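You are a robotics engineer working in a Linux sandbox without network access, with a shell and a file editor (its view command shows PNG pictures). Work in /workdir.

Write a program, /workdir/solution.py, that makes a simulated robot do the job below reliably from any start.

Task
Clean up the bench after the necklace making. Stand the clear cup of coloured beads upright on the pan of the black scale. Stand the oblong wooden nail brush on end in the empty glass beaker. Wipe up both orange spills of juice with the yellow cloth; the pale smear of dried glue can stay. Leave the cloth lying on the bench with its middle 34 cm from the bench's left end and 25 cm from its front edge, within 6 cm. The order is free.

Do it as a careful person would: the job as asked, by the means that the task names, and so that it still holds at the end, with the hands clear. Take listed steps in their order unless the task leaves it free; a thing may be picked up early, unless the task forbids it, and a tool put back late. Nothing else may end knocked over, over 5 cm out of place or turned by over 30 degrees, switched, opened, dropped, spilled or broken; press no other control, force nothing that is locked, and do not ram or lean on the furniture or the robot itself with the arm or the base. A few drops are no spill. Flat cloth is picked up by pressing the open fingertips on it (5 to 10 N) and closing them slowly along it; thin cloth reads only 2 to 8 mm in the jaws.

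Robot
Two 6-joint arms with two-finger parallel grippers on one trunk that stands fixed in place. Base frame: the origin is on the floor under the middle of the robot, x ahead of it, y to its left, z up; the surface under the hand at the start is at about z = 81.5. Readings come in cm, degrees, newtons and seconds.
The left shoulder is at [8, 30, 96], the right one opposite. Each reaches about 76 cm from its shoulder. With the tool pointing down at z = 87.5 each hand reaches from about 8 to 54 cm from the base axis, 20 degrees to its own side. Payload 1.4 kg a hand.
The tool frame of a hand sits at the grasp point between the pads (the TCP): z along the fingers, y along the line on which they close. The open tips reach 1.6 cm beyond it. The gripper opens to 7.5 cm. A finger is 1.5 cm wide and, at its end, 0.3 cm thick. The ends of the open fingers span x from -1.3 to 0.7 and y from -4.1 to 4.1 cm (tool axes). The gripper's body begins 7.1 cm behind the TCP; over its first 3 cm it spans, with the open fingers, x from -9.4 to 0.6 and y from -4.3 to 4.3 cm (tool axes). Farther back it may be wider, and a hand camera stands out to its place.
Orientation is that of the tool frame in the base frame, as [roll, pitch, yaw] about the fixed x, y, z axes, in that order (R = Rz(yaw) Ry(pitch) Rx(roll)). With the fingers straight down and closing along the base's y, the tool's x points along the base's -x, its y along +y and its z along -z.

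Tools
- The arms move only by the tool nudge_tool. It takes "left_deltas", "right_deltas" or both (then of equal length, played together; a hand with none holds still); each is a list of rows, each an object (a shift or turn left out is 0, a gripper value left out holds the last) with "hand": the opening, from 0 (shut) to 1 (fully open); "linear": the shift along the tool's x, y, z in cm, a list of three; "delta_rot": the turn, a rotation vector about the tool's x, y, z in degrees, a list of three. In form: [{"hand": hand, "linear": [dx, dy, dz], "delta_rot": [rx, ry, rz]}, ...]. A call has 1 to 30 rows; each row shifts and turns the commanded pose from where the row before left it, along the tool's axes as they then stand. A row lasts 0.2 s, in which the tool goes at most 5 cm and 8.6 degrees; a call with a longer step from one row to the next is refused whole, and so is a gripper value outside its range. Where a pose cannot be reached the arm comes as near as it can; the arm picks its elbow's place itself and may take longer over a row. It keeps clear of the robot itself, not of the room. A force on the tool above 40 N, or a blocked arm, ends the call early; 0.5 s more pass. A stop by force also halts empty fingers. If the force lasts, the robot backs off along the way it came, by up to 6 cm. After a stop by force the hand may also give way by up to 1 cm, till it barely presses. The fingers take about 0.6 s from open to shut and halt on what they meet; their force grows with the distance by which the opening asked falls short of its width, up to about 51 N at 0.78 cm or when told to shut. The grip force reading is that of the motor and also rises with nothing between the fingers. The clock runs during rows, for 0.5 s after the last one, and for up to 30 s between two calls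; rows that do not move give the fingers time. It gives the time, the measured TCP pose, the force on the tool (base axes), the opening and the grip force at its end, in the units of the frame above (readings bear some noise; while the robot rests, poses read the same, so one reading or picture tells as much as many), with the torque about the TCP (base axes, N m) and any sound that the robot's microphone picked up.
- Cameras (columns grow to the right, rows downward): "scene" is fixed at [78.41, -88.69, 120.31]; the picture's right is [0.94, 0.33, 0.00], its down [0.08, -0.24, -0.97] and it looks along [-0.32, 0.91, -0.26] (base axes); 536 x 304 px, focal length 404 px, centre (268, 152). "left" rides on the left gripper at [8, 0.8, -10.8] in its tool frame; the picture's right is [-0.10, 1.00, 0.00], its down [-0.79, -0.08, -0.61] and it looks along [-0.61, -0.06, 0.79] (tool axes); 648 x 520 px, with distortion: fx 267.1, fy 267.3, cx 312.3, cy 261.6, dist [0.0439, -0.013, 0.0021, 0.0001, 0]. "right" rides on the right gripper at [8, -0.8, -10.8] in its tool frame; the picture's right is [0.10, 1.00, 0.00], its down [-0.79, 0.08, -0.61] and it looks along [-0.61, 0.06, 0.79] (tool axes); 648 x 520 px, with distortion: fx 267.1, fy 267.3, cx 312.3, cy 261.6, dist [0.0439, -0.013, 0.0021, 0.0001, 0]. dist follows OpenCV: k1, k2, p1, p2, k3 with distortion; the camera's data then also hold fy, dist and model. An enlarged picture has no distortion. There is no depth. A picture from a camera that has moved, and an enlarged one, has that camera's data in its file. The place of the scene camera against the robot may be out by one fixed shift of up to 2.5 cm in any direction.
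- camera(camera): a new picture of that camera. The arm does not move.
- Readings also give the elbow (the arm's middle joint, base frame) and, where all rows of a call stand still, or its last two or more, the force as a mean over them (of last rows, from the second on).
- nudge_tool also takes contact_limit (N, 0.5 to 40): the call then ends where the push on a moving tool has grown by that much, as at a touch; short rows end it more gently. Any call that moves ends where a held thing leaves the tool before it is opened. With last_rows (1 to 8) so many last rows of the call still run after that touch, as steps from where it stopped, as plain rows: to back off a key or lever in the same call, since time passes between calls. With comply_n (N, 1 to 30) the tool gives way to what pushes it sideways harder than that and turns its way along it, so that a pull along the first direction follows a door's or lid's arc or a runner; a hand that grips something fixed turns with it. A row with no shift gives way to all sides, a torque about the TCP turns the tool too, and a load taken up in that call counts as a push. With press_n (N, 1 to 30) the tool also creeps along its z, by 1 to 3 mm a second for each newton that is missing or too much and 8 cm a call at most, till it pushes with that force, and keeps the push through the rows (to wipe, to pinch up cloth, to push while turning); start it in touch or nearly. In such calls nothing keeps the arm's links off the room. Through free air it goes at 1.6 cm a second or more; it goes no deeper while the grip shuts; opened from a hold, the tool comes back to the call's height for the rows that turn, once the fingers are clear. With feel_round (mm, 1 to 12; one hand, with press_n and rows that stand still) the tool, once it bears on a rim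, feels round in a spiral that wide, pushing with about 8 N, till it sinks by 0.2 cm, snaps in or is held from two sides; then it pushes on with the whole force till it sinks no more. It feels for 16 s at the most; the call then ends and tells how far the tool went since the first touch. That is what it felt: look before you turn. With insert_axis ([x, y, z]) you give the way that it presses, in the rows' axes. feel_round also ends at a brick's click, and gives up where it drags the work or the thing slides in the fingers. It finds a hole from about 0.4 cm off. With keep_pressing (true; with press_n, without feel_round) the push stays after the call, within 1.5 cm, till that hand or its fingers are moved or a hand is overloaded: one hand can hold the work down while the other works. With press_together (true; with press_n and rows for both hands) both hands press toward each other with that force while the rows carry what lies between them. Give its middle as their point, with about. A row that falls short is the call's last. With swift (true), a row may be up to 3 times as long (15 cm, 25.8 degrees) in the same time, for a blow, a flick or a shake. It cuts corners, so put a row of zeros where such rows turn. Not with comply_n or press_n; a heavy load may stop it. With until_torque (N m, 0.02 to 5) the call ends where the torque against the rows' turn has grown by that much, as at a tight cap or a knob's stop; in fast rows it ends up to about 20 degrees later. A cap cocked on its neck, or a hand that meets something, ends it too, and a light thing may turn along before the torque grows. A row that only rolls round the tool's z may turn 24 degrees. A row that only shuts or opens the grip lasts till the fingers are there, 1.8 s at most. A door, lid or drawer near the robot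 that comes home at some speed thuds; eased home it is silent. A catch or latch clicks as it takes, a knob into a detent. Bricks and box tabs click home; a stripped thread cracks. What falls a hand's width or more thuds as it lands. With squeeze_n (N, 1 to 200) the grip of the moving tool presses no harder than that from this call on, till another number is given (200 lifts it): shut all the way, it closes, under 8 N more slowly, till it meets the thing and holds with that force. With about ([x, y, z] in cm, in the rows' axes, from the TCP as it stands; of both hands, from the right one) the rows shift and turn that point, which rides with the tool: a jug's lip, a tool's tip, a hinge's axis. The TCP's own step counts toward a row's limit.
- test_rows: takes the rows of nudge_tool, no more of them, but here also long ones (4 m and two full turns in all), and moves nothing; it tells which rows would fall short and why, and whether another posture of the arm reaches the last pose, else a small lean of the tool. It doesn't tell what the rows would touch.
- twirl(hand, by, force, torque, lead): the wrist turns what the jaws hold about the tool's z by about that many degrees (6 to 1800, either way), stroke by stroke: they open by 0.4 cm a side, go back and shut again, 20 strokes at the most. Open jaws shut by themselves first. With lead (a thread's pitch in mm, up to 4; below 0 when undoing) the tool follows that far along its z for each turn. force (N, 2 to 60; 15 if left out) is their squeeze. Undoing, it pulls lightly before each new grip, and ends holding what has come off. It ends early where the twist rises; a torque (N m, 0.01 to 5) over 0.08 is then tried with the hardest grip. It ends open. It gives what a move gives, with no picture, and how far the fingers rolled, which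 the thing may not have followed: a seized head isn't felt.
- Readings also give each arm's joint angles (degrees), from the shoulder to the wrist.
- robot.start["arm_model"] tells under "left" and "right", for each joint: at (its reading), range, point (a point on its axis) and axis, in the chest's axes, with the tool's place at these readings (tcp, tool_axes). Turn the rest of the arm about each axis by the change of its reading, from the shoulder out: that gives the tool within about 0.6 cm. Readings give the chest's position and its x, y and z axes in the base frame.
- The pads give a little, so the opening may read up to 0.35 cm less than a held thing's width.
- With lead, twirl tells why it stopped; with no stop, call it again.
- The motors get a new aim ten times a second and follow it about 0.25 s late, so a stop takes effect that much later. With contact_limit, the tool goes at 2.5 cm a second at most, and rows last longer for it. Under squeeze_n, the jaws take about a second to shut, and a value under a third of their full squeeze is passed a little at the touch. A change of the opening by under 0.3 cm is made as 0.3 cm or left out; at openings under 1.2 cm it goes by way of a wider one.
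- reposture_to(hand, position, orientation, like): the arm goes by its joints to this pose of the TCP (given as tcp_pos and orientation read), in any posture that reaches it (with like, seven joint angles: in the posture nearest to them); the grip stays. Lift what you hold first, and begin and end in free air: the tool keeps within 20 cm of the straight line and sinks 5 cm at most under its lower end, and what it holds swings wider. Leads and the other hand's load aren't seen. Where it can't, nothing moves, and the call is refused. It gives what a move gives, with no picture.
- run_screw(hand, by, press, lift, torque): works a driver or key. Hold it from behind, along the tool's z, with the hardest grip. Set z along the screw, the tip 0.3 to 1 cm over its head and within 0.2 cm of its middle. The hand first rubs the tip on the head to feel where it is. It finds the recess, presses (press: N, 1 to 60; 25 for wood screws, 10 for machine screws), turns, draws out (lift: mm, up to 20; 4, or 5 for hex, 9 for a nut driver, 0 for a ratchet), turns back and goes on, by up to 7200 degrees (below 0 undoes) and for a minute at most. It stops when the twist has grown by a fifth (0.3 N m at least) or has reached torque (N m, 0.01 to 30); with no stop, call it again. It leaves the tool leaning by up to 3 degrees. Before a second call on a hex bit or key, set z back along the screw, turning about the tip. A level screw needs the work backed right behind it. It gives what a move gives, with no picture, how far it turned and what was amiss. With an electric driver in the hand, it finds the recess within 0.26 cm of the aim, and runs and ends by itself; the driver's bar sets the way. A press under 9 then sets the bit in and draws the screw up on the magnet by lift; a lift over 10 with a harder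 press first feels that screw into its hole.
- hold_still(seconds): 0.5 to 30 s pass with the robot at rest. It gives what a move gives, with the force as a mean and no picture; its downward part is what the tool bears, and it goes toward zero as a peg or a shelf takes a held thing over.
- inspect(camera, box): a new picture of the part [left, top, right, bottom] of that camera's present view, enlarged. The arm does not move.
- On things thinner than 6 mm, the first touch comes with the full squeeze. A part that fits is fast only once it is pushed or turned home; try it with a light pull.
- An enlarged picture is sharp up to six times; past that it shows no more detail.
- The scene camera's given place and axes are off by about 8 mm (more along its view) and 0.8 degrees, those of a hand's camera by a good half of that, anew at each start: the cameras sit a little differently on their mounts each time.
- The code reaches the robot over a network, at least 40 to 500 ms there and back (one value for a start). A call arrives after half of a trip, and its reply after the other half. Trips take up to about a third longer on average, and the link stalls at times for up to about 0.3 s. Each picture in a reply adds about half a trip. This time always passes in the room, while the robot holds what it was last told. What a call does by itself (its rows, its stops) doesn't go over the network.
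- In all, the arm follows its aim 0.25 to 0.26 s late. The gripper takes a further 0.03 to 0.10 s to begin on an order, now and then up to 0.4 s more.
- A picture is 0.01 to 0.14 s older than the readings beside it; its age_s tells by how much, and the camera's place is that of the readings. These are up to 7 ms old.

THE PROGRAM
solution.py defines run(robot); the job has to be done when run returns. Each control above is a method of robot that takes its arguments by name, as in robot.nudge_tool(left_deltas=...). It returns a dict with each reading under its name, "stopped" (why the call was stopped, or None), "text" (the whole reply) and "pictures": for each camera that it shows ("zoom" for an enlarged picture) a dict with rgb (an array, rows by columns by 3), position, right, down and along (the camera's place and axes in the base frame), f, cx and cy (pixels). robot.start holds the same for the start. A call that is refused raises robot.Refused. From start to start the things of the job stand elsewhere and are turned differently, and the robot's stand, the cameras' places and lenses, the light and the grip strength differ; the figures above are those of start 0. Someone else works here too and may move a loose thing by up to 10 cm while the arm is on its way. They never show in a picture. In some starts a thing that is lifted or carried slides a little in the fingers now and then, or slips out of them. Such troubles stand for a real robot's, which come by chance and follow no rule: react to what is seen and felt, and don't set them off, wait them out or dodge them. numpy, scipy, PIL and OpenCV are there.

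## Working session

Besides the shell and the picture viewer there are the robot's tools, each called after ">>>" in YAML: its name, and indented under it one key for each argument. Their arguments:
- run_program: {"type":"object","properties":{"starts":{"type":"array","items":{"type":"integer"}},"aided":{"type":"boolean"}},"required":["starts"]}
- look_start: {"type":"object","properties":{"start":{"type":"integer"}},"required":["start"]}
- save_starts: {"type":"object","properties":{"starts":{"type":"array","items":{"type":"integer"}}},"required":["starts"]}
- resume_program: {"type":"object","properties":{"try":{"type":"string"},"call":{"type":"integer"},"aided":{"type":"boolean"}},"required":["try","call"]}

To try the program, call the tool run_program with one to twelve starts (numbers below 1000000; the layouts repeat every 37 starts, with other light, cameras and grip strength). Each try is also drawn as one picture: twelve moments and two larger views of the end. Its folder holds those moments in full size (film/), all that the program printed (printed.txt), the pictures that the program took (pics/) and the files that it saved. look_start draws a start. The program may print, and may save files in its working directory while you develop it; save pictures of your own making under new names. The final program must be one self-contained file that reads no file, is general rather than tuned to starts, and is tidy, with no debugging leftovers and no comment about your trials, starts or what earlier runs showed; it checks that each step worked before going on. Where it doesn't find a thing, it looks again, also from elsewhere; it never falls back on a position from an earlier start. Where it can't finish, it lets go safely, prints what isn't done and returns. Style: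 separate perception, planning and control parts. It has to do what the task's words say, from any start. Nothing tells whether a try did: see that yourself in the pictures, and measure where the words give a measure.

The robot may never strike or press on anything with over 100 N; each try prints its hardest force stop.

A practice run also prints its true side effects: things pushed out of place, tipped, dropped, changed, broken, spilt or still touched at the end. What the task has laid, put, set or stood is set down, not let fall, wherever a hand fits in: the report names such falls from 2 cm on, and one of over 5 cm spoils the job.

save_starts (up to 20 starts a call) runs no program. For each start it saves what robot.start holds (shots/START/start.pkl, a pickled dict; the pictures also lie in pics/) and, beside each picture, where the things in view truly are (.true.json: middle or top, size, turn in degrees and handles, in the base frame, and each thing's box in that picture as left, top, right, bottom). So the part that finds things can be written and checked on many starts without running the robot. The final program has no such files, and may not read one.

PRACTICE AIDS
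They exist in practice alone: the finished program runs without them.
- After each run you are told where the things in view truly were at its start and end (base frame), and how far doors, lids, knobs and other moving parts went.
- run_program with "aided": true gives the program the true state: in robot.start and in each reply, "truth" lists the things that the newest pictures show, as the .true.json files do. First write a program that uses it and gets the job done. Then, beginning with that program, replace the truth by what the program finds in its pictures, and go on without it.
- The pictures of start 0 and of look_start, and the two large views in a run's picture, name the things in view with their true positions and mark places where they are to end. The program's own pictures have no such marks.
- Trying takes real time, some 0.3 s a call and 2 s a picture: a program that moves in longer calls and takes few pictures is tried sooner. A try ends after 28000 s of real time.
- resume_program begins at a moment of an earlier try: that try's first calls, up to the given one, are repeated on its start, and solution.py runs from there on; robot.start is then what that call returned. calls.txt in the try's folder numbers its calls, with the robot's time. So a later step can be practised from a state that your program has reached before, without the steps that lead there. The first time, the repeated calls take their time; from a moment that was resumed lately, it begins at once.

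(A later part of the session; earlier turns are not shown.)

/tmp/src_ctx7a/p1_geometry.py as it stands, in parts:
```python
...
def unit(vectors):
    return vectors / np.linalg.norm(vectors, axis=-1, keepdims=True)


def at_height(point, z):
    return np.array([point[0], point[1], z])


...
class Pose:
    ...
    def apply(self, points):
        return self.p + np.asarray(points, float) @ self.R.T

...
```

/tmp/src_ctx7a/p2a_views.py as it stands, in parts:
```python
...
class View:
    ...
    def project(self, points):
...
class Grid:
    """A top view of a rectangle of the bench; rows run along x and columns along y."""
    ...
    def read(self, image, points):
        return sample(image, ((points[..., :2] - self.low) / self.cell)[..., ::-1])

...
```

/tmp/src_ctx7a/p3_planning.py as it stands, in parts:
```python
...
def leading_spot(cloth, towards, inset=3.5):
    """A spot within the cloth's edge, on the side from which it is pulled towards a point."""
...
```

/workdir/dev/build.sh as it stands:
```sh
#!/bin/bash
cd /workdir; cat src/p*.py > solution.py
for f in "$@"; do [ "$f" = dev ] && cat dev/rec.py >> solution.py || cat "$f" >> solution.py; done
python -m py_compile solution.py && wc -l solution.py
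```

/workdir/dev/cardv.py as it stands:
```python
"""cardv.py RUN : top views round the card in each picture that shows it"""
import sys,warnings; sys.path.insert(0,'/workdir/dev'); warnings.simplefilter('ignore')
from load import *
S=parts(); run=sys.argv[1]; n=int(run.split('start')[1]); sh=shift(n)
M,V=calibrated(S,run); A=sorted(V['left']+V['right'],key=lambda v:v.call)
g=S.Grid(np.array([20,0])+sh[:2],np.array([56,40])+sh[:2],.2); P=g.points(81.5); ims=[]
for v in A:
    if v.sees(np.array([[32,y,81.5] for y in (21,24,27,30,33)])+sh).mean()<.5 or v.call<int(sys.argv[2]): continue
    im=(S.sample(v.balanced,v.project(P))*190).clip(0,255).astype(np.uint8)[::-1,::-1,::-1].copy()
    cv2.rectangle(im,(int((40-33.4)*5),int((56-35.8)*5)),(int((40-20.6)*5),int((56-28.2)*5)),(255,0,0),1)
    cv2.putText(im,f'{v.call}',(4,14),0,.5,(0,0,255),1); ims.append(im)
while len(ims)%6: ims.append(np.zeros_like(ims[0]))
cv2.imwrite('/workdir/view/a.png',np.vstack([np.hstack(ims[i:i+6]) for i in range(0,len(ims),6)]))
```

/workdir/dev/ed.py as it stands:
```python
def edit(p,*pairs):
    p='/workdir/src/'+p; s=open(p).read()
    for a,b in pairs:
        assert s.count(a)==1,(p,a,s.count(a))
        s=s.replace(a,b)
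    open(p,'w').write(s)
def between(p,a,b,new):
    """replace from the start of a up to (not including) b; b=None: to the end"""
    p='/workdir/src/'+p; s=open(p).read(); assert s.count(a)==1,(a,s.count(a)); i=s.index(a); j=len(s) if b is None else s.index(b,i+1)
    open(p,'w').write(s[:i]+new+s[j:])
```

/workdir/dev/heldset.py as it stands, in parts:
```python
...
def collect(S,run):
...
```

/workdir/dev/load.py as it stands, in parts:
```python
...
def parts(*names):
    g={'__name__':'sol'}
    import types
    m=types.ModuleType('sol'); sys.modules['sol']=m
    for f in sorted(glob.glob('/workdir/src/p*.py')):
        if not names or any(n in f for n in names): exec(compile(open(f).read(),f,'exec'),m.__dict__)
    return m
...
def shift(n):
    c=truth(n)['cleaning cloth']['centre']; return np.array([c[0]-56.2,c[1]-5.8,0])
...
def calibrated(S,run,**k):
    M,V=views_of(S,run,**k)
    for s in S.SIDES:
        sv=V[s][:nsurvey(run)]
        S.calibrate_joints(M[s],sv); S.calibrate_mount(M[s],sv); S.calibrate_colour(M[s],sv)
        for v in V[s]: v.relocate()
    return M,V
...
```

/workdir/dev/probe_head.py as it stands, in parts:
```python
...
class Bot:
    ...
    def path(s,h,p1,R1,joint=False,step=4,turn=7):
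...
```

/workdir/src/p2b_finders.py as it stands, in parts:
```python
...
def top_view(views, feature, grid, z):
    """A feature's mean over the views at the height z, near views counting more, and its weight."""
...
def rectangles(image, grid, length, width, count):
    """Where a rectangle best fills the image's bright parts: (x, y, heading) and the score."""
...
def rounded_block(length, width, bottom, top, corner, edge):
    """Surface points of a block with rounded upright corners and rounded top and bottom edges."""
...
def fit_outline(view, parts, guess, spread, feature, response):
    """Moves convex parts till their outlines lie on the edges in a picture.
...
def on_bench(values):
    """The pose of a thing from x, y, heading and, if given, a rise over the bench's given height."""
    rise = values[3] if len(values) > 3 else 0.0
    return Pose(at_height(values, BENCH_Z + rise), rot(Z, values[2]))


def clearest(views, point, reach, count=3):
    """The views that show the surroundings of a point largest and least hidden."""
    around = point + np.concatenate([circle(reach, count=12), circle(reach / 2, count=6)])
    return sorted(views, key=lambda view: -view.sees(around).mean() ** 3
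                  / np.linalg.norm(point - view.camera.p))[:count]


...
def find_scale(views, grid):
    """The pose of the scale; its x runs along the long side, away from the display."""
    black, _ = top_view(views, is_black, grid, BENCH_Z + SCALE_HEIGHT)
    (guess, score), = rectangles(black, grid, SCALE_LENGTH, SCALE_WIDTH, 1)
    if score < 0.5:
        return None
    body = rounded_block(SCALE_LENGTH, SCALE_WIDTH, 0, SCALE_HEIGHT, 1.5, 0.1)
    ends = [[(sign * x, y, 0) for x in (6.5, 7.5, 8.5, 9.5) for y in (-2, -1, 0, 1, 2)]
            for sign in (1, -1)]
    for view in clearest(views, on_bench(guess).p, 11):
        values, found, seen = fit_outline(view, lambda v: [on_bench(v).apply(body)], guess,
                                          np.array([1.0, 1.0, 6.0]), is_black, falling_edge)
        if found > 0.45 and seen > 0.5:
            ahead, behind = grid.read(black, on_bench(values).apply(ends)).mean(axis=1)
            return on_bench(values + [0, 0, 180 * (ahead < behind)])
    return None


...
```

View /workdir/view/a.png

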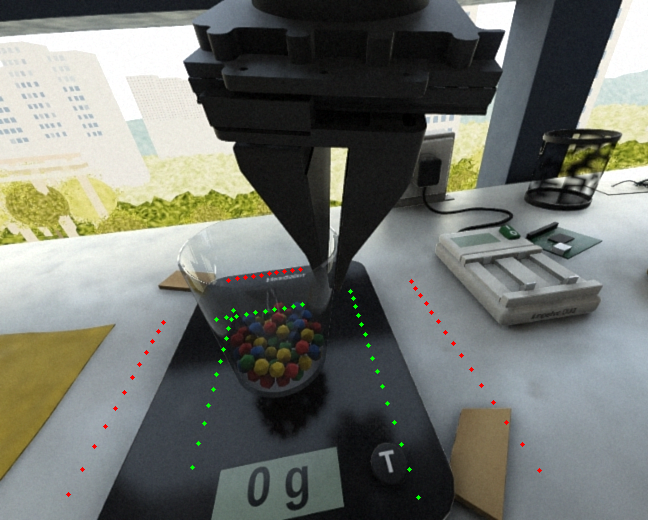

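```bash
cd /workdir && cat > dev/scalefit.py <<'EOF'
import sys,warnings,re,gc; sys.path.insert(0,'/workdir/dev'); warnings.simplefilter('ignore')
from load import *
S=parts(); ims=[]
for run in sys.argv[1:]:
    n=int(run.split('start')[1]); M=V=None; gc.collect()
    M,V=calibrated(S,run,keep=lambda i,k:False,limit=38); sh=shift(n)
    sv=[w for s in S.SIDES for w in V[s][:8]]
    grid=S.Grid((19+sh[0],-62),(82,41+sh[1]),.3)
    black,_=S.top_view(sv,S.is_black,grid,S.BENCH_Z+S.SCALE_HEIGHT)
    (guess,score),=S.rectangles(black,grid,S.SCALE_LENGTH,S.SCALE_WIDTH,1)
    print(run,'guess',guess-[sh[0],sh[1],0],score)
    body=S.rounded_block(S.SCALE_LENGTH,S.SCALE_WIDTH,0,S.SCALE_HEIGHT,1.5,.1)
    row=[cv2.resize(cv2.cvtColor((black[::-1,::-1]*255).astype(np.uint8),cv2.COLOR_GRAY2BGR),(324,260))]
    for view in S.clearest(sv,S.on_bench(guess).p,11):
        values,found,seen=S.fit_outline(view,lambda v:[S.on_bench(v).apply(body)],guess,np.array([1.,1.,6.]),S.is_black,S.falling_edge)
        print('  ',view.call,values-[sh[0],sh[1],0],round(found,2),round(seen,2))
        im=np.ascontiguousarray(view.rgb[:,:,::-1]); 
        for vv,col in ((guess,(255,0,0)),(values,(0,0,255))): cv2.polylines(im,[cv2.convexHull(view.project(S.on_bench(vv).apply(body)).astype(np.int32))],True,col,1)
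        row.append(cv2.resize(im[::-1,::-1],(324,260),interpolation=cv2.INTER_AREA))
    ims.append(np.hstack(row[:4]))
cv2.imwrite('/workdir/view/a.png',np.vstack(ims))
EOF
python3 dev/scalefit.py 026_start74 023_start90; grep -h " scale \[" runs/02[2356]_start*/out.txt | head -0; for d in runs/02[2356]_start*; do n=${d##*start}; echo "$n $(grep -m1 ' scale \[' $d/out.txt | sed 's/.*scale//')"; done | python3 -c "
import sys; sys.path.insert(0,'dev')
from load import *
for l in sys.stdin:
    n,r=l.split(' ',1); p=np.array(r.split('[')[1].split(']')[0].split(),float)-shift(int(n))-[60,-23,81.5]
    print(n,p[:2].round(1),end='; ')
"; grep -n "def is_black" -A6 src/*.py; grep -n "def clearest" -A12 src/*.py; grep -n "def top_view" -A22 src/*.py; grep -n "def rectangles" -A24 src/*.py
```

```text
026_start74 guess [ 58.6 -23.    0. ] 0.8157686
   13 [ 56.79 -23.5    1.33] 0.7 0.89
   31 [ 59.3 -22.9  -0.5] 0.86 0.81
   33 [ 59.18 -23.17   0.22] 0.85 0.8
023_start90 guess [ 58.9 -23.3   0. ] 0.828706
   13 [ 58.06 -22.75   1.62] 0.7 0.9
   31 [ 59.53 -23.49  -0.03] 0.89 0.79
   33 [ 59.01 -23.74   0.26] 0.88 0.82
76 [-0.9 -0.6]; 77 [-0.8 -0.6]; 78 [-0.4  0.1]; 79 [-0.5 -0.2]; 80 [-0.5 -0.7]; 81 [-0.6 -0.9]; 82 [-0.5 -0.3]; 83 [ 0.2 -0.4]; 85 [-0.5 -0.9]; 86 [ 0.  -0.2]; 87 [-0.6 -0.2]; 88 [-0.7  0.2]; 90 [-2.2  0.2]; 91 [-0.2 -0.4]; 92 [-0.9 -0.8]; 93 [-0.6 -0.4]; 94 [-0.2  0.6]; 95 [-0.8 -0.7]; 100 [-0.6 -0.3]; 102 [-1.6 -0.1]; 103 [-0.4 -0.4]; 104 [-0.8 -0.6]; 105 [-0.7 -0.4]; 107 [-0.4 -0.6]; 96 [-0.6 -0.5]; 97 [-1.1 -0.6]; 98 [-0.6 -0.6]; 99 [-0.7 -0.4]; 101 [-0.5 -0.9]; 106 [-0.4 -0.2]; 108 [-0.5 -0. ]; 109 [-0.8 -1.2]; 110 [-0.4 -0. ]; 134 [-1.1 -0.6]; 74 [-3.3 -0.5]; 75 [-0.3  0.1]; 84 [-0.7 -0.6]; 89 [-0.2  0.2]; src/p2b_finders.py:40:def is_black(view):
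src/p2b_finders.py-41-    return ramp(view.value, 0.72, 0.52) * ramp(view.saturation * view.value, 0.16, 0.10)
src/p2b_finders.py-42-
src/p2b_finders.py-43-
src/p2b_finders.py-44-def is_bead(hue):
src/p2b_finders.py-45-    def feature(view):
src/p2b_finders.py-46-        return (band((view.hue - hue + 180) % 360, 167, 193, 8)
src/p2b_finders.py:183:def clearest(views, point, reach, count=3):
src/p2b_finders.py-184-    """The views that show the surroundings of a point largest and least hidden."""
src/p2b_finders.py-185-    around = point + np.concatenate([circle(reach, count=12), circle(reach / 2, count=6)])
src/p2b_finders.py-186-    return sorted(views, key=lambda view: -view.sees(around).mean() ** 3
src/p2b_finders.py-187-                  / np.linalg.norm(point - view.camera.p))[:count]
src/p2b_finders.py-188-
src/p2b_finders.py-189-
src/p2b_finders.py-190-def find_bench(views, grid):
src/p2b_finders.py-191-    """The x of the bench's front edge and the y of its left end."""
src/p2b_finders.py-192-    bare, weight = top_view(views, is_bench, grid, BENCH_Z)
src/p2b_finders.py-193-    seen = (weight > 0.05).astype(np.float32)
src/p2b_finders.py-194-
src/p2b_finders.py-195-    def step(rows, axis, sense):
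src/p2b_finders.py:60:def top_view(views, feature, grid, z):
src/p2b_finders.py-61-    """A feature's mean over the views at the height z, near views counting more, and its weight."""
src/p2b_finders.py-62-    points = grid.points(z)
src/p2b_finders.py-63-    total, weight = np.zeros((2, *grid.shape), np.float32)
src/p2b_finders.py-64-    for view in views:
src/p2b_finders.py-65-        pixels = view.project(points)
src/p2b_finders.py-66-        share = sample(view.free, pixels) * 900 / np.sum((points - view.camera.p) ** 2, axis=-1)
src/p2b_finders.py-67-        total += share * sample(feature(view), pixels)
src/p2b_finders.py-68-        weight += share
src/p2b_finders.py-69-    return total / (weight + 1e-3), weight
src/p2b_finders.py-70-
src/p2b_finders.py-71-
src/p2b_finders.py-72-def local_mean(image, kernel):
src/p2b_finders.py-73-    kernel = kernel.astype(np.float32)
src/p2b_finders.py-74-    return cv2.filter2D(image, -1, kernel / kernel.sum(), borderType=cv2.BORDER_CONSTANT)
src/p2b_finders.py-75-
src/p2b_finders.py-76-
src/p2b_finders.py-77-def peaks(score, grid, z, count, apart):
src/p2b_finders.py-78-    """The places of the highest scores, with their cells, best first."""
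src/p2b_finders.py-79-    score, points = score.copy(), grid.points(z)
src/p2b_finders.py-80-    for _ in range(count):
src/p2b_finders.py-81-        cell = np.unravel_index(score.argmax(), score.shape)
src/p2b_finders.py-82-        yield points[cell], cell
src/p2b_finders.py:86:def rectangles(image, grid, length, width, count):
src/p2b_finders.py-87-    """Where a rectangle best fills the image's bright parts: (x, y, heading) and the score."""
src/p2b_finders.py-88-    headings, scores = np.arange(0, 180, 10), []
src/p2b_finders.py-89-    for angle in headings:
src/p2b_finders.py-90-        local = np.abs(grid.offsets(0.6 * length + 3) @ rot(Z, angle)[:2, :2])
src/p2b_finders.py-91-        beyond = np.maximum(local[..., 0] - length / 2, local[..., 1] - width / 2)
src/p2b_finders.py-92-        scores.append(local_mean(image, beyond < -0.2)
src/p2b_finders.py-93-                      - 0.6 * local_mean(image, (beyond > 0.8) & (beyond < 2.2)))
src/p2b_finders.py-94-    best, which = np.max(scores, axis=0), np.argmax(scores, axis=0)
src/p2b_finders.py-95-    return [(np.array([*point[:2], headings[which[cell]]]), best[cell])
src/p2b_finders.py-96-            for point, cell in peaks(best, grid, 0, count, width)]
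src/p2b_finders.py-97-
src/p2b_finders.py-98-
src/p2b_finders.py-99-def circle(radius, z=0.0, count=36):
src/p2b_finders.py-100-    return radius * heading(np.arange(count) * 360 / count) + z * Z
src/p2b_finders.py-101-
src/p2b_finders.py-102-
src/p2b_finders.py-103-def rounded_block(length, width, bottom, top, corner, edge):
src/p2b_finders.py-104-    """Surface points of a block with rounded upright corners and rounded top and bottom edges."""
src/p2b_finders.py-105-    around = heading(np.arange(16) * 22.5 + 11.25)
src/p2b_finders.py-106-    centres = np.sign(around) * [length / 2 - corner, width / 2 - corner, 0]
src/p2b_finders.py-107-    levels = [(edge, bottom), (0.3 * edge, bottom + 0.3 * edge), (0, bottom + edge),
src/p2b_finders.py-108-              (0, top - edge), (0.3 * edge, top - 0.3 * edge), (edge, top)]
src/p2b_finders.py-109-    return np.concatenate([centres + (corner - inset) * around + z * Z for inset, z in levels])
src/p2b_finders.py-110-
```

View /workdir/view/a.png

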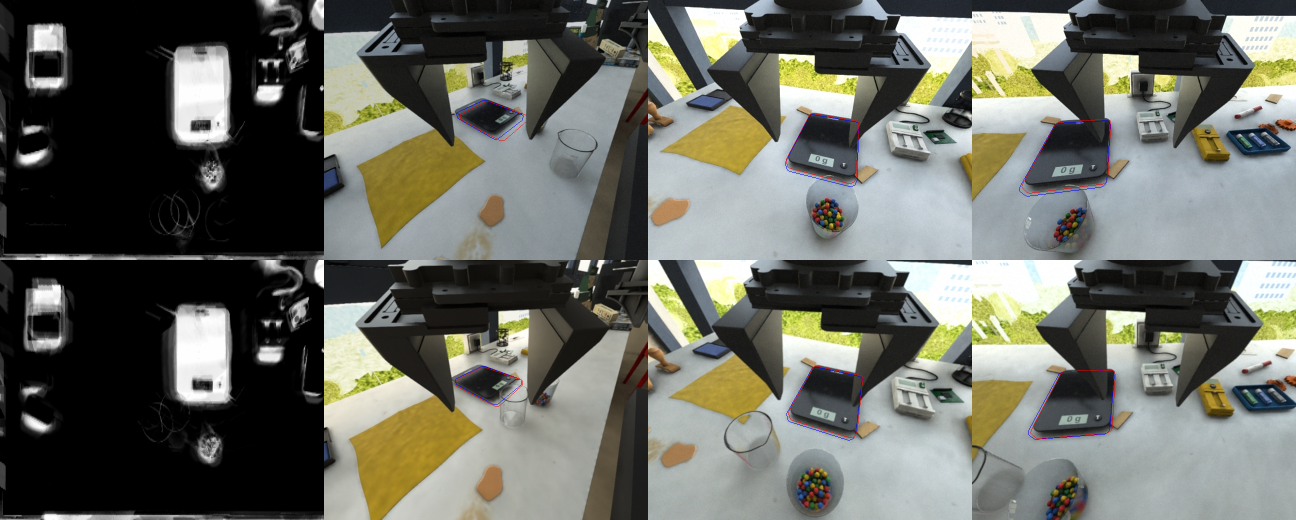

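```bash
cd /workdir && python3 - <<'EOF'
import sys; sys.path.insert(0,'dev')
from ed import *
edit('src/p2b_finders.py',('''    ends = [[(sign * x, y, 0) for x in (6.5, 7.5, 8.5, 9.5) for y in (-2, -1, 0, 1, 2)]
            for sign in (1, -1)]
    for view in clearest(views, on_bench(guess).p, 11):
        values, found, seen = fit_outline(view, lambda v: [on_bench(v).apply(body)], guess,
                                          np.array([1.0, 1.0, 6.0]), is_black, falling_edge)
        if found > 0.45 and seen > 0.5:
            ahead, behind = grid.read(black, on_bench(values).apply(ends)).mean(axis=1)
            return on_bench(values + [0, 0, 180 * (ahead < behind)])
    return None
''','''    fits = [fit_outline(view, lambda v: [on_bench(v).apply(body)], guess, np.array([1.0, 1.0, 6.0]),
                        is_black, falling_edge) for view in clearest(views, on_bench(guess).p, 11)]
    good = [values for values, found, seen in fits if found > 0.45 and seen > 0.5]
    if not good:
        return None
    values = np.median(good, axis=0)
    ends = [[(sign * x, y, 0) for x in (6.5, 7.5, 8.5, 9.5) for y in (-2, -1, 0, 1, 2)]
            for sign in (1, -1)]
    ahead, behind = grid.read(black, on_bench(values).apply(ends)).mean(axis=1)
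    return on_bench(values + [0, 0, 180 * (ahead < behind)])
'''))
EOF
cat > dev/scaleall.py <<'EOF'
import sys,warnings,re,gc; sys.path.insert(0,'/workdir/dev'); warnings.simplefilter('ignore')
from load import *
S=parts()
for d in sys.argv[1:]:
    run=os.path.basename(d); n=int(run.split('start')[1]); M=V=None; gc.collect()
    M,V=calibrated(S,run,keep=lambda i,k:False,limit=38); sh=shift(n)
    sv=[w for s in S.SIDES for w in V[s][:8]]
    p=S.find_scale(sv,S.Grid((19+sh[0],-62),(82,41+sh[1]),.3))
    print(n,(p.p-sh-[60,-23,81.5])[:2].round(1),round(np.degrees(np.arctan2(p.R[1,0],p.R[0,0]))),end='; ',flush=True)
EOF
python3 dev/scaleall.py runs/026_start* runs/023_start90 runs/025_start{97,102}; echo; grep -v "^\[3[0-9] " runs/026_start89/out.txt | tail -14 | cut -c1-330; python3 dev/cardv.py 026_start89 115
```

```text
101 [-0.4 -0.9] 0; 106 [-0.4 -0.2] 0; 108 [-0.5 -0. ] 0; 109 [-0.8 -1.2] 0; 110 [-0.4 -0. ] 0; 134 [-1.1 -0.6] -1; 74 [-3.2 -0.5] 1; 75 [-0.3  0.1] 0; 84 [-0.7 -0.6] 0; 89 [-0.2  0.2] 0; 90 [-1.9  0.2] 2; 97 [-1.1 -0.6] -1; 102 [ 0.5 -0.1] 2; 
[104 185s] drag right [(array([48., -3., 83.]), 15, 10), (array([27., -4., 84.]), 15, 0), (array([49., -4., 84.]), 15, 15)]
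[117 220s] pinched 0.2 [47.31 -3.39 83.64]
[130 265s] cloth [44.97 -2.35 81.5 ] 2
[130 265s] juice 3.58 [33.7   6.31 81.5 ] cloth area 206
[130 265s] drag left [(array([42.,  4., 83.]), 0, 5), (array([36.,  6., 84.]), 0, 0), (array([46., -4., 84.]), 0, 20)]
[140 286s] pinched 0.31 [41.73  3.65 83.61]
[152 323s] cloth [45.98 -6.18 81.5 ] 2
[152 323s] juice 0.11 [39.67 -6.63 81.5 ] cloth area 147
[189 371s] scale [ 59.78 -32.49  81.5 ] 16
[189 371s] cup [ 61.51 -32.92  83.3 ] 16
[189 371s] cloth [45.78 -5.42 81.5 ] 16
[189 371s] beaker [ 24.08 -17.53  90.52] 16
[189 371s] survey: in beaker True brush None stamp [53.2 20.1 81.5] card [32.06 17.17 81.5 ]
[189 371s] real 1564 cpu 25Traceback (most recent call last):
  File "<stdin>", line 3, in <module>
  File "/workdir/dev/ed.py", line 2, in edit
    p='/workdir/src/'+p; s=open(p).read()
                           ~~~~^^^
FileNotFoundError: [Errno 2] No such file or directory: '/workdir/src/src/p2b_finders.py'
```

View /workdir/view/a.png

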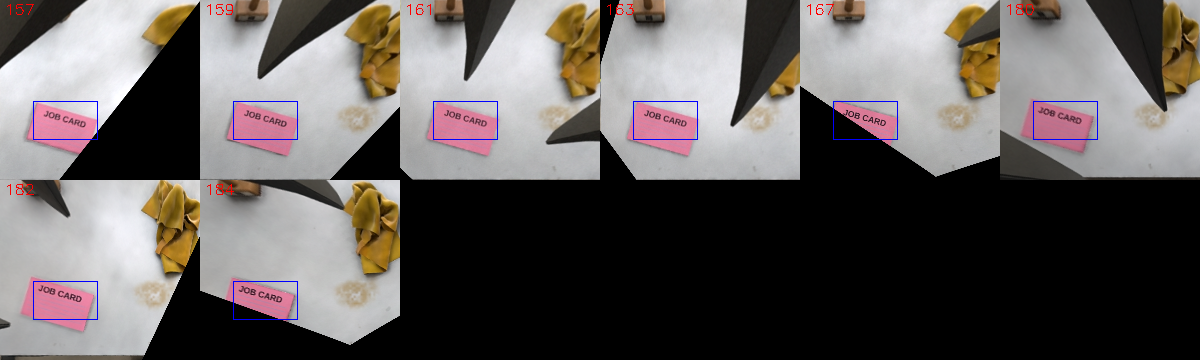

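```bash
cd /workdir && python3 - <<'EOF'
import sys; sys.path.insert(0,'dev')
from ed import *
edit('p2b_finders.py',('''    ends = [[(sign * x, y, 0) for x in (6.5, 7.5, 8.5, 9.5) for y in (-2, -1, 0, 1, 2)]
            for sign in (1, -1)]
    for view in clearest(views, on_bench(guess).p, 11):
        values, found, seen = fit_outline(view, lambda v: [on_bench(v).apply(body)], guess,
                                          np.array([1.0, 1.0, 6.0]), is_black, falling_edge)
        if found > 0.45 and seen > 0.5:
            ahead, behind = grid.read(black, on_bench(values).apply(ends)).mean(axis=1)
            return on_bench(values + [0, 0, 180 * (ahead < behind)])
    return None
''','''    fits = [fit_outline(view, lambda v: [on_bench(v).apply(body)], guess, np.array([1.0, 1.0, 6.0]),
                        is_black, falling_edge) for view in clearest(views, on_bench(guess).p, 11)]
    good = [values for values, found, seen in fits if found > 0.45 and seen > 0.5]
    if not good:
        return None
    values = np.median(good, axis=0)
    ends = [[(sign * x, y, 0) for x in (6.5, 7.5, 8.5, 9.5) for y in (-2, -1, 0, 1, 2)]
            for sign in (1, -1)]
    ahead, behind = grid.read(black, on_bench(values).apply(ends)).mean(axis=1)
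    return on_bench(values + [0, 0, 180 * (ahead < behind)])
'''))
EOF
python3 dev/scaleall.py runs/026_start* runs/023_start90 runs/025_start{97,102}; echo; grep camera runs/026_start89/calls.txt | awk '$1>98 && $1<156 {printf "%s,", $1}'; echo; python3 dev/pm.py 4 0.5 026_start89:$(grep camera runs/026_start89/calls.txt | awk '$1>98 && $1<156 {printf "%s,", $1}' | sed 's/,$//'); grep -n "^def wiping_way" -B95 -A40 src/p3_planning.py
```

```text
101 [-0.4 -0.9] 0; 106 [-0.8 -0. ] 0; 108 [-0.5 -0.3] 0; 109 [-0.9 -1.2] 0; 110 [-0.4  0.1] 0; 134 [-1.1  0.3] 0; 74 [-0.8 -0.2] 0; 75 [-0.8  0.4] 1; 84 [-0.5 -0.6] 0; 89 [-0.2  0.2] 0; 90 [-1.  -0.5] 0; 97 [-1.1 -0. ] 0; 102 [-0.5  0.1] 0; 
100,104,109,128,130,134,150,152,
408-
409-def plan_brush_turn(models, scene):
410-    """The way to lay the brush down anew, so that an arm can then take it by one end."""
411-    if stands(scene.brush):
412-        raise Trouble("no way to take the standing brush")
413-    x, y, yaw = choices(np.arange(26, 51, 4.0), np.arange(-42, 63, 4.0), np.arange(0, 180, 22.5))
414-    spots = Pose(np.stack([x, y, np.full(len(x), scene.brush.p[2])], axis=1), rot(Z, yaw))
415-    footprint = np.array([(a, b, 0) for a in np.linspace(-6, 6, 7) for b in (-3, 0, 3)])
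416-    corners = spots.p[:, None] + footprint @ spots.R.transpose(0, 2, 1)
417-    own = (np.abs(grasp_frame(scene.brush, 0).local(corners)[..., :2]) < [7.5, 5]).all(axis=-1)
418-    on_top = (corners[..., 0] > scene.corner[0] + 2) & (corners[..., 1] < scene.corner[1] - 2)
419-    spots = spots[(((scene.bare.query(corners[..., :2])[0] < 0.6) | own) & on_top).all(axis=1)]
420-    later = np.max([np.full(len(spots.p), -1.0)]
421-                   + [plan.score for plan in end_grasp_options(models, scene, spots)], axis=0)
422-    spots, later = spots[later > 0.4], later[later > 0.4]
423-    obstacles, plans = scene.obstacles("brush"), []
424-    for model, end, tilt, opening in [(model, end, tilt, opening) for model in models for end in (0, 1)
425-                                      for tilt in (0, 15, 30) for opening in (6.2, 5.2)]:
426-        grasp = Pose(GRIP_ABOVE_MIDDLE * Z, tool_axes(0, tilt))
427-        pick = grasp_frame(scene.brush, [end]).times(grasp)
428-        taking = approach_comfort(model, pick, opening, obstacles, 0.5)[0] - 0.15 * (opening < 6)
429-        for flip in (0, 1) if taking > 0 and len(later) else ():
430-            places = grasp_frame(spots, flip).times(grasp)
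431-            putting = np.minimum(approach_comfort(model, places, 5.2, obstacles, 0.5), later)
432-            score = (putting.clip(-9, 1.2) + taking
433-                     - level_distance(spots.p, scene.brush.p) / 60 - tilt / 200)
434-            score[model.slack(model.joints_for(places)) < 4] = -9
435-            plans.append(Transfer(model.side, opening, pick[0], places[score.argmax()],
436-                                  grasp.inverse(), score.max()))
437-    best = max(plans, key=lambda plan: plan.score, default=None)
438-    if best is None or best.score < -1:
439-        raise Trouble("no way to take the brush")
440-    return best
441-
442-
443-PUSH_OPENING, PINCH_OPENING = 4.0, 5.0
444-
445-
446-def plan_push(models, scene):
447-    """The arm and the two tool poses that slide the beaker's foot a little way off the juice."""
448-    way, length = choices(np.arange(0, 360, 15.0), np.arange(2.0, 9.0, 0.5))
449-    ahead, foot = heading(way), at_height(scene.beaker, BENCH_Z + 1)
450-    feet, others = foot + length[:, None] * ahead, scene.obstacles("beaker")
451-    gap = cKDTree(scene.juice).query(feet)[0] - BEAKER_RADIUS
452-    room = np.min([prism.distance(feet) for prism in scene.obstacles("beaker", "bench")]
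453-                  + [cKDTree(scene.cloth).query(feet)[0], feet[:, 0] - scene.corner[0]], axis=0)
454-    cost = np.maximum(3.5 - gap, 0) + 3 * np.maximum(length - 4.5, 0) + length / 10
455-    cost[(gap < 2) | (room < BEAKER_RADIUS + 1)] = np.inf
456-    cradle = Pose(foot + 2.2 * Z - (BEAKER_RADIUS + 0.35) * ahead, tool_axes(way + 180, -15))
457-    starts, ends = cradle.shifted(-1.5 * ahead), cradle.shifted(length[:, None] * ahead)
458-    ease = np.array([np.minimum(approach_comfort(model, starts, PUSH_OPENING, scene.obstacles(), 1.0),
459-                                approach_comfort(model, ends, PUSH_OPENING, others, 1.0))
460-                     for model in models])
461-    costs = np.where(ease > 0.3, cost - ease, np.inf)
462-    arm, best = np.unravel_index(costs.argmin(), costs.shape)
463-    if not np.isfinite(costs.min()):
464-        raise Trouble("no arm can slide the beaker off the juice")
465-    return models[arm].side, starts[best], ends[best]
466-
467-
468-def on_tips(point, axes):
469-    """The tool with the lowest corner of its fingertips at a point."""
470-    corners = np.array([(0.55, 0, 1.6), (-0.7, 0, 1.6)]) @ np.swapaxes(axes, -1, -2)
471-    return Pose(point - corners.mean(axis=-2) * [1, 1, 0] - corners[..., 2:].min(axis=-2) * Z, axes)
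472-
473-
474-def leading_spot(cloth, towards, inset=3.5):
475-    """A spot within the cloth's edge, on the side from which it is pulled towards a point."""
476-    around = cKDTree(cloth).query_ball_point(cloth, inset, return_length=True)
477-    within = cloth[around > 0.97 * around.max()]
478-    middle = cloth.mean(axis=0)
479-    ahead, aside, _ = ((within - middle) @ rot(Z, bearing(towards - middle))).T
480-    return within[np.argmax(ahead - 0.6 * np.abs(aside))]
481-
482-
483-def zigzag(juice, ahead, lead, overrun, dwell=0):
484-    """Fingertip points that cross the juice in the direction `ahead`, swinging from side to side."""
485-    frame = Pose(at_height(juice[0], BENCH_Z + 0.6), rot(Z, bearing(ahead)))
486-    low, high = frame.local(juice).min(axis=0), frame.local(juice).max(axis=0)
487-    along = np.pad(np.arange(low[0] - lead, high[0] + overrun, 1.7), (0, dwell), mode="edge")
488-    return frame.apply([(x, (low[1] + high[1]) / 2 + 2 * (-1) ** k, 0) for k, x in enumerate(along)])
489-
490-
491-def patch_stroke(scene):
492-    """A stroke over the largest remnant. It heads for a thing close by, so the cloth trails away."""
493-    juice = scene.juice
494-    densest = juice[cKDTree(juice).query_ball_point(juice, 2.0, return_length=True).argmax()]
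495-    patch = juice[level_distance(juice, densest) < 4]
496-    for points, gap in scene.beside_spills():
497-        nearest = points[level_distance(points, densest).argmin()]
498-        if level_distance(nearest, patch).min() < gap + 3:
499-            return zigzag(patch, nearest - densest, 7, 0, dwell=4)
500-    return zigzag(patch, -X, 1, 4.5)
501-
502-
503:def wiping_way(scene):
504-    """Fingertip points that pull the cloth over the juice, then back to its place.
505-
506-    Spread out, it takes all the juice in one long stroke and is folded over on the way back.
507-    Once folded, it takes one remnant at a time.
508-    """
509-    spread = len(scene.cloth) * CLOTH_CELL ** 2 > 350
510-    stroke = zigzag(scene.juice, -X, 1, 7.5) if spread else patch_stroke(scene)
511-    stroke[:, 0] = np.maximum(stroke[:, 0], scene.corner[0] + 3.5)
512-    end, lift = scene.cloth_goal() + (3.5 if spread else 1) * X, (6 if spread else 3) * Z
513-    turn = at_height(stroke[-2:].mean(axis=0), BENCH_Z)
514-    back = np.linspace(turn + 4 * unit(end - turn), end - 5 * X, 4) + lift
515-    way = np.array([*stroke, *back, end + 1.2 * Z])
516-    for points, gap in scene.beside_spills():
517-        short = np.maximum(gap - cKDTree(points[:, :2]).query(way[:, :2])[0], 0)
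518-        way += short[:, None] * unit((way - points.mean(axis=0)) * [1, 1, 0])
519-    onward = 2 * turn - stroke[:2].mean(axis=0)
520-    return [leading_spot(scene.cloth, onward, 3.5 if spread else 2.8), *way]
521-
522-
523-def laying_way(scene):
524-    """Fingertip points that pull the cloth's middle to its place."""
525-    shift = scene.cloth_goal() - scene.cloth.mean(axis=0)
526-    spot = leading_spot(scene.cloth, scene.cloth_goal())
527-    return [spot, *np.linspace(spot + Z, spot + shift + unit(shift) + Z, 4)]
528-
529-
530-def plan_drag(models, scene, way):
531-    """The arm and tool poses that take the fingertips along a way, from a pinch at its start.
532-
533-    The hand's attitude is the cheapest sequence: clear of things, steep, and changing little.
534-    """
535-    obstacles = scene.obstacles("bench")
536-    yaw, tilt = choices(np.arange(-90, 91, 15.0), np.arange(0, 46, 5.0))
537-    axes = tool_axes(yaw, tilt)
538-    change = ((yaw[:, None] - yaw) / 25) ** 2 + ((tilt[:, None] - tilt) / 20) ** 2
539-    plans = []
540-    for model in models:
541-        total, trails = (tilt / 12) ** 3 + np.abs(yaw) / 60, np.zeros((len(yaw), 0), int)
542-        for k, point in enumerate(way):
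543-            poses = on_tips(point, axes)
```

View /workdir/view/a.png

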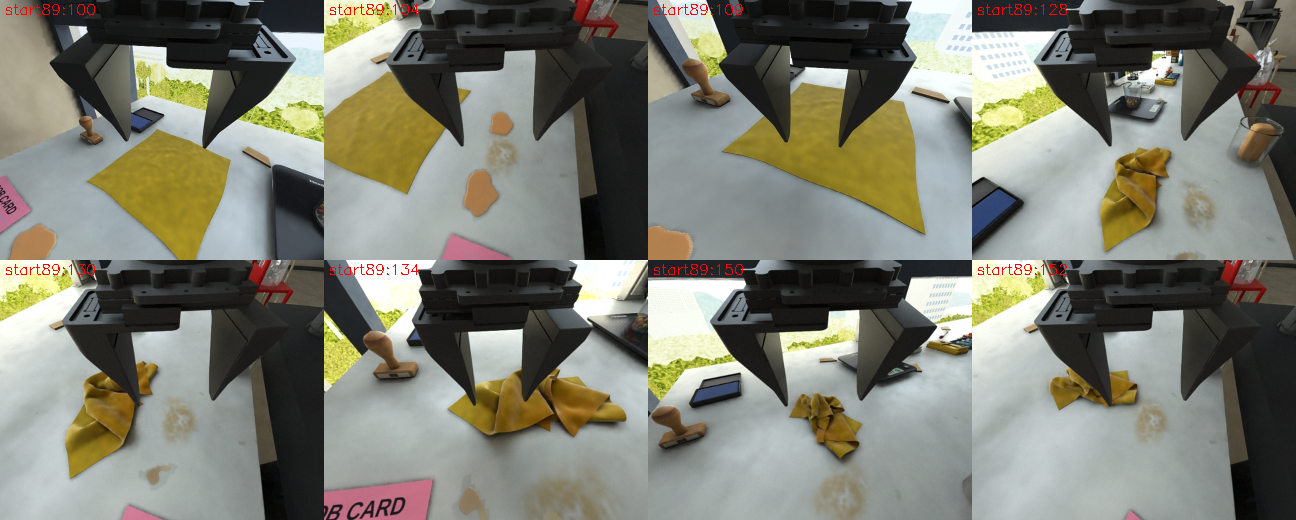

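```bash
cd /workdir && python3 - <<'EOF'
import sys; sys.path.insert(0,'dev')
from ed import *
edit('p3_planning.py',('''    Once folded, it takes one remnant at a time.
''','''    Once folded, it takes one remnant at a time, backing off first so that no flap sweeps ahead.
'''),('''    onward = 2 * turn - stroke[:2].mean(axis=0)
    return [leading_spot(scene.cloth, onward, 3.5 if spread else 2.8), *way]
''','''    ahead = at_height(turn - stroke[:2].mean(axis=0), 0)
    spot = leading_spot(scene.cloth, turn + ahead, 3.5 if spread else 2.8)
    run_up = (spot - way[0]) @ unit(ahead)
    return [spot, *[spot - run_up * unit(ahead) + lift / 2] * int(run_up > 1), *way]
'''))
EOF
grep -n "^def at_height" -A5 src/p1_geometry.py; cat dev/mkresume.py; cat dev/t_spills.py; cat dev/waytest.py | head -40; grep -n "juice\|drag" runs/025_start104/out.txt | cut -c1-200
```

```text
58:def at_height(point, z):
59-    return np.array([point[0], point[1], z])
60-
61-
62-def level_distance(a, b):
63-    return np.linalg.norm(np.asarray(a)[..., :2] - np.asarray(b)[..., :2], axis=-1)
"""mkresume.py RUN : writes dev/t_resume.py, which gives a resumed run the first start's arm data"""
import sys; sys.path.insert(0,'/workdir/dev')
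from load import *
st=load(sys.argv[1],1,False)[0][2]
d={k:st[k] for k in ('arm_model','chest position','left_joint angles','right_joint angles')}
open('/workdir/dev/t_resume.py','w').write(f'''
_FIRST = {json.loads(json.dumps(d,default=lambda a:np.asarray(a).tolist()))!r}
_init = ArmModel.__init__
ArmModel.__init__ = lambda self, side, start: _init(self, side, _FIRST)
''')


def find_spills(views, grid):
    left = find_bench(views, Grid((8, -70), (85, 85), 0.4))
    p = grid.points(BENCH_Z).reshape(-1, 3)
    return p[np.minimum(level_distance(p, left + [14.1, -25, 0]), level_distance(p, left + [14.1, -38, 0])) < 2.5]
"""waytest.py RUN:call.. : draws the wiping way planned at that inspection"""
import sys,warnings,re; sys.path.insert(0,'/workdir/dev'); warnings.simplefilter('ignore')
from load import *
S=parts(); ims=[]
for a in sys.argv[1:]:
    run,c=a.split(':'); c=int(c); sh=shift(int(run[9:]))
    M=V=A=None; M,V=calibrated(S,run,keep=lambda i,k:i==c,limit=c+1); A=sorted(V['left']+V['right'],key=lambda v:v.call)
    job=S.Job.__new__(S.Job); job.scene=sc=S.Scene(); job.perceive([v for v in A if v.call<40]); v=A[-1]
    sc.brush=None; sc.brush_in_beaker=True; sc.cup=sc.scale.apply([1.8,0,1.8])
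    c1=S.find_cloth([v],S.Grid.around(sc.cloth.mean(0),30,.3)); sc.cloth=sc.cloth if len(c1)*.09>250 else c1; S.hide([v],sc.brush_parts())
    sc.juice=S.find_juice(v,S.Grid.around(sc.spills,4,.15),sc.cloth,sc.spills,sc.spills)
    way=np.array(S.wiping_way(sc)); side,poses=S.plan_drag(list(M.values()),sc,way); print(a,side,len(way))
    g=S.Grid(np.array([20,-12])+sh[:2],np.array([60,26])+sh[:2],.125)
    im=(S.sample(v.balanced,v.project(g.points(81.5)))*190).clip(0,255).astype(np.uint8)[::-1,::-1,::-1].copy()
    w=way-sh; cv2.polylines(im,[np.stack([(26-w[:,1])*8,(60-w[:,0])*8],1).astype(np.int32)],False,(255,0,0),1); cv2.putText(im,a[9:],(4,14),0,.5,(0,0,255),1); ims.append(im)
while len(ims)%4 and len(ims)>4: ims.append(np.zeros_like(ims[0]))
cv2.imwrite('/workdir/view/a.png',np.vstack([np.hstack(ims[i:i+4]) for i in range(0,len(ims),4)]))
30:[105 206s] juice 43.63 [34.26  8.56 81.5 ] cloth area 564
31:[105 206s] drag left [(array([47.,  7., 83.]), 0, 10), (array([27.,  6., 84.]), 0, 0), (array([48.,  7., 84.]), 0, 10)]
34:[132 276s] juice 1.48 [34.18 16.7  81.5 ] cloth area 204
35:[132 276s] drag left [(array([44., 11., 83.]), 0, 5), (array([32., 16., 84.]), 0, 0), (array([46.,  7., 84.]), 0, 10)]
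38:[154 336s] juice 0.04 [39.45 -0.68 81.5 ] cloth area 155
39:[154 336s] drag left [(array([47.,  5., 83.]), 0, 10), (array([48.,  7., 84.]), 0, 10), (array([50.,  9., 84.]), 0, 10)]
42:[173 375s] juice 0.04 [39.45 -0.68 81.5 ] cloth area 147
```

```bash
cd /workdir && python3 - <<'EOF'
import sys; sys.path.insert(0,'dev')
from ed import *
edit('p3_planning.py',('''    return [spot, *[spot - run_up * unit(ahead) + lift / 2] * int(run_up > 1), *way]
''','''    backing_off = [spot - run_up * unit(ahead) + lift / 2] if run_up > 1 else []
    return [spot, *backing_off, *way]
'''))
EOF
for r in runs/02[56]_start*; do c=$(grep "juice" $r/out.txt | sed -n 2p | grep -v "juice 0\.[012]" | sed 's/^\[\([0-9]*\).*/\1/'); [ -n "$c" ] && echo -n "$(basename $r):$c "; done > /tmp/l; cat /tmp/l; echo; python3 dev/waytest.py $(cat /tmp/l)
```

```text
025_start100:115 025_start102:107 025_start104:132 025_start105:112 025_start107:115 025_start96:115 025_start98:122 026_start101:114 026_start108:110 026_start109:128 026_start110:116 026_start134:120 026_start75:119 026_start84:132 026_start89:130 
025_start100:115 left 17
025_start102:107 left 15
025_start104:132 left 15
025_start105:112 left 17
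025_start107:115 left 19
025_start96:115 left 15
025_start98:122 right 15
026_start101:114 left 19
026_start108:110 left 10
026_start109:128 right 16
026_start110:116 right 15
026_start134:120 left 18
026_start75:119 left 17
026_start84:132 right 10
026_start89:130 left 17
```

View /workdir/view/a.png

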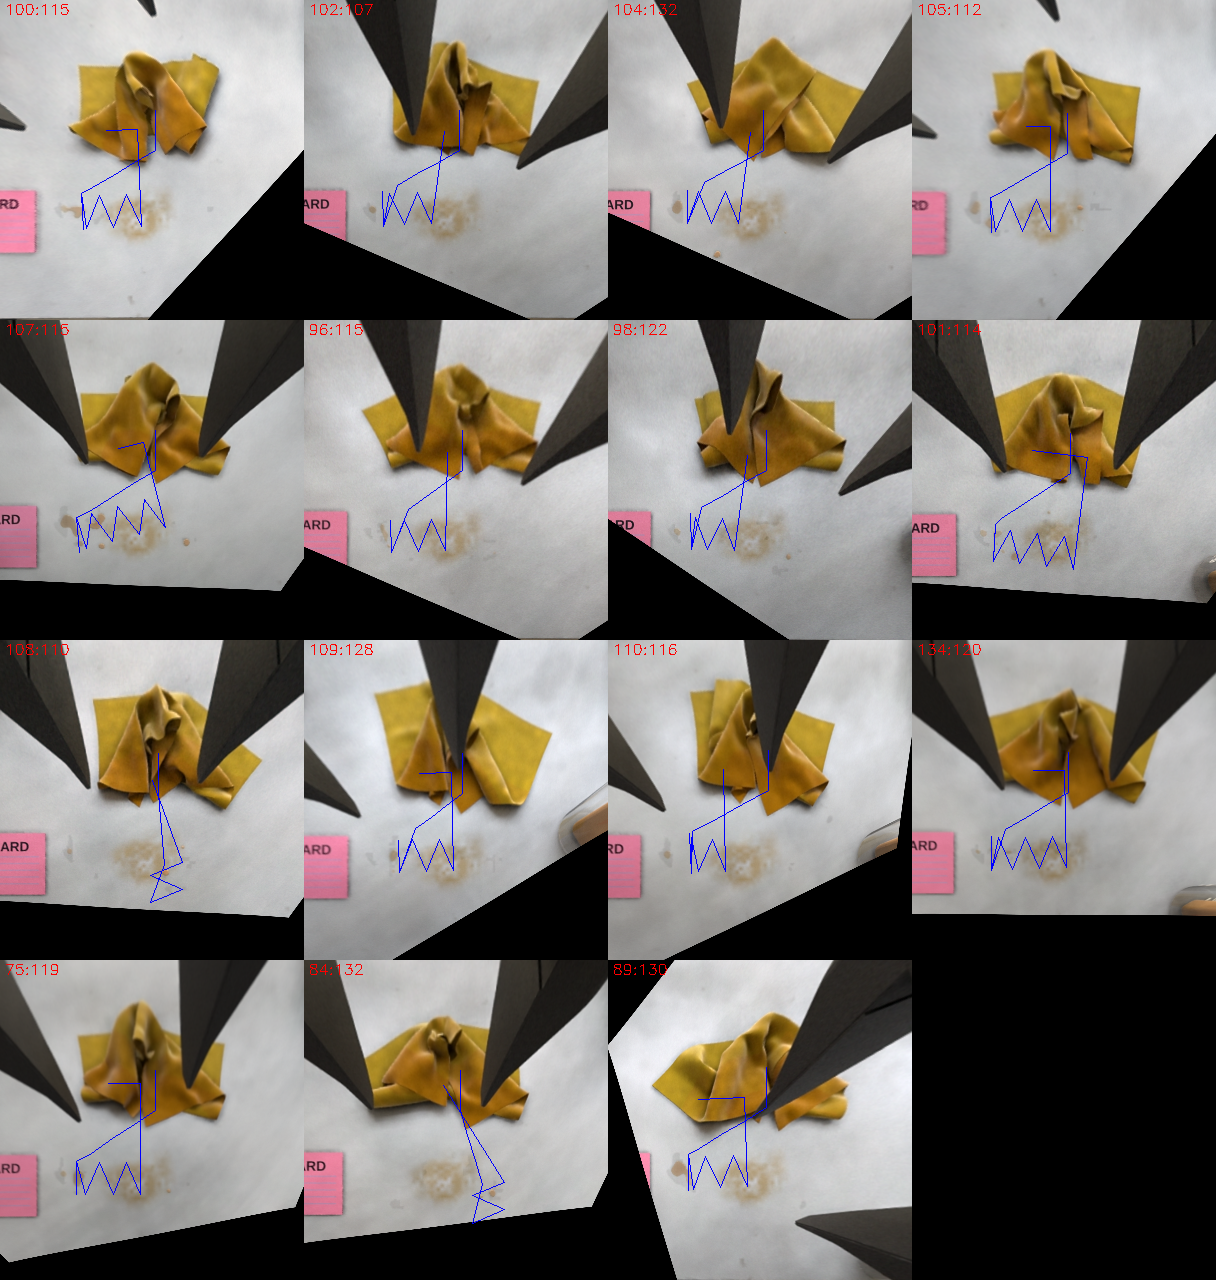

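```bash
cd /workdir && python3 dev/mkresume.py 026_start89 && dev/build.sh dev/t_resume.py dev/t_spills.py dev
```

```text
2118 solution.py
```

>>> resume_program:
  try: "026_start89"
  call: 130

```text
start 89: the program ran to its end; ended at 427 s after 99 calls; force stops 0; side effects: none; picture: runs/027_start89/film.png
truly, at the start (base frame, cm): bead cup middle [42.8, -35.1, 85.8], turned -179.0 degrees; kitchen scale pan top [61.8, -33.0, 83.3], turned -90.0 degrees; nail brush middle [43.1, 23.2, 83.2], turned 144.0 degrees; lab beaker middle [23.6, -18.3, 86.2], turned 64.0 degrees; cleaning cloth middle [56.2, -4.2, 81.6], its own corners [[43.9, 8.4, 81.6], [43.5, -15.5, 81.7], [67.7, -16.2, 81.6], [68.1, 7.7, 81.6]], 100% lying open; index card middle [32.0, 17.0, 81.6], turned -90.0 degrees; rubber stamp middle [53.0, 20.0, 85.4], turned -90.0 degrees; plywood offcut middle [52.0, -44.0, 81.8], turned -40.0 degrees; kitchen scale tare button middle [51.4, -38.5, 83.4], slid to -0.0 (shut 0.0, open 0.2); ink pad middle [70.0, 16.0, 82.3], turned -90.0 degrees; battery tray middle [56.0, -84.0, 82.4], turned -90.0 degrees; rechargeable battery middle [56.0, -84.2, 82.6], turned 0.0 degrees; kitchen scale middle [60.0, -33.0, 82.4], turned -90.0 degrees; rechargeable battery middle [56.0, -88.2, 82.6], turned 0.0 degrees
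truly, at the end (base frame, cm): bead cup middle [60.7, -33.1, 87.6], turned 161.0 degrees; kitchen scale pan top [61.8, -33.0, 83.3], turned -90.0 degrees; nail brush middle [23.2, -18.0, 86.6], turned -87.0 degrees; lab beaker middle [23.4, -18.3, 86.2], turned 65.0 degrees; cleaning cloth middle [44.5, -4.8, 82.5], its own corners [[42.1, -0.2, 83.3], [38.5, -1.5, 82.6], [38.6, -10.9, 81.6], [47.8, 1.2, 81.6]], 25% lying open; long workbench top [56.0, -55.0, 81.5], turned -90.0 degrees; plywood offcut middle [52.0, -44.0, 81.8], turned -40.0 degrees; kitchen scale tare button middle [51.4, -38.5, 83.4], slid to -0.0 (shut 0.0, open 0.2); index card middle [32.0, 17.0, 81.6], turned -90.0 degrees
truly, parts that move: kitchen scale tare button slides from 0 (shut) to 2 (open) mm: -0 at the start, -0 to -0 on the way, -0 at the end; left spring contact slides from 0 (shut) to 4 (open) mm: -0 at the start, -0 to -0 on the way, -0 at the end; right spring contact slides from 0 (shut) to 4 (open) mm: -0 at the start, -0 to -0 on the way, -0 at the end; charger switch turns from -12 (shut) to 12 (open) degrees: -12 at the start, -12 to -12 on the way, -12 at the end; tester spring contact slides from 0 (shut) to 4 (open) mm: -0 at the start, -0 to -0 on the way, -0 at the end; test key slides from 0 (shut) to 2 (open) mm: -0 at the start, -0 to -0 on the way, -0 at the end
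```

```bash
cd /workdir && python3 dev/sum.py 027; grep "drag\|juice" runs/027_start89/out.txt | cut -c1-200; grep camera runs/025_start104/calls.txt | awk '$1>128 {printf "%s,", $1}'; python3 dev/endv.py 025_start104:132 025_start104:154 025_start104:173 025_start104:204
```

```text
027_start89 J 3.35 A207; pinch 0.31; J 0.0 A144; END 427s real 538 cpu 13
[39 320s] juice 3.35 [33.64  6.82 81.5 ] cloth area 207
[39 320s] drag left [(array([42.,  4., 83.]), 0, 5), (array([31.,  6., 84.]), 0, 0), (array([46., -4., 84.]), 0, 20)]
[63 381s] juice 0.0  cloth area 144
130,132,136,152,154,158,171,173,179,181,183,185,187,189,191,193,196,198,200,202,204,206,208,210,
```

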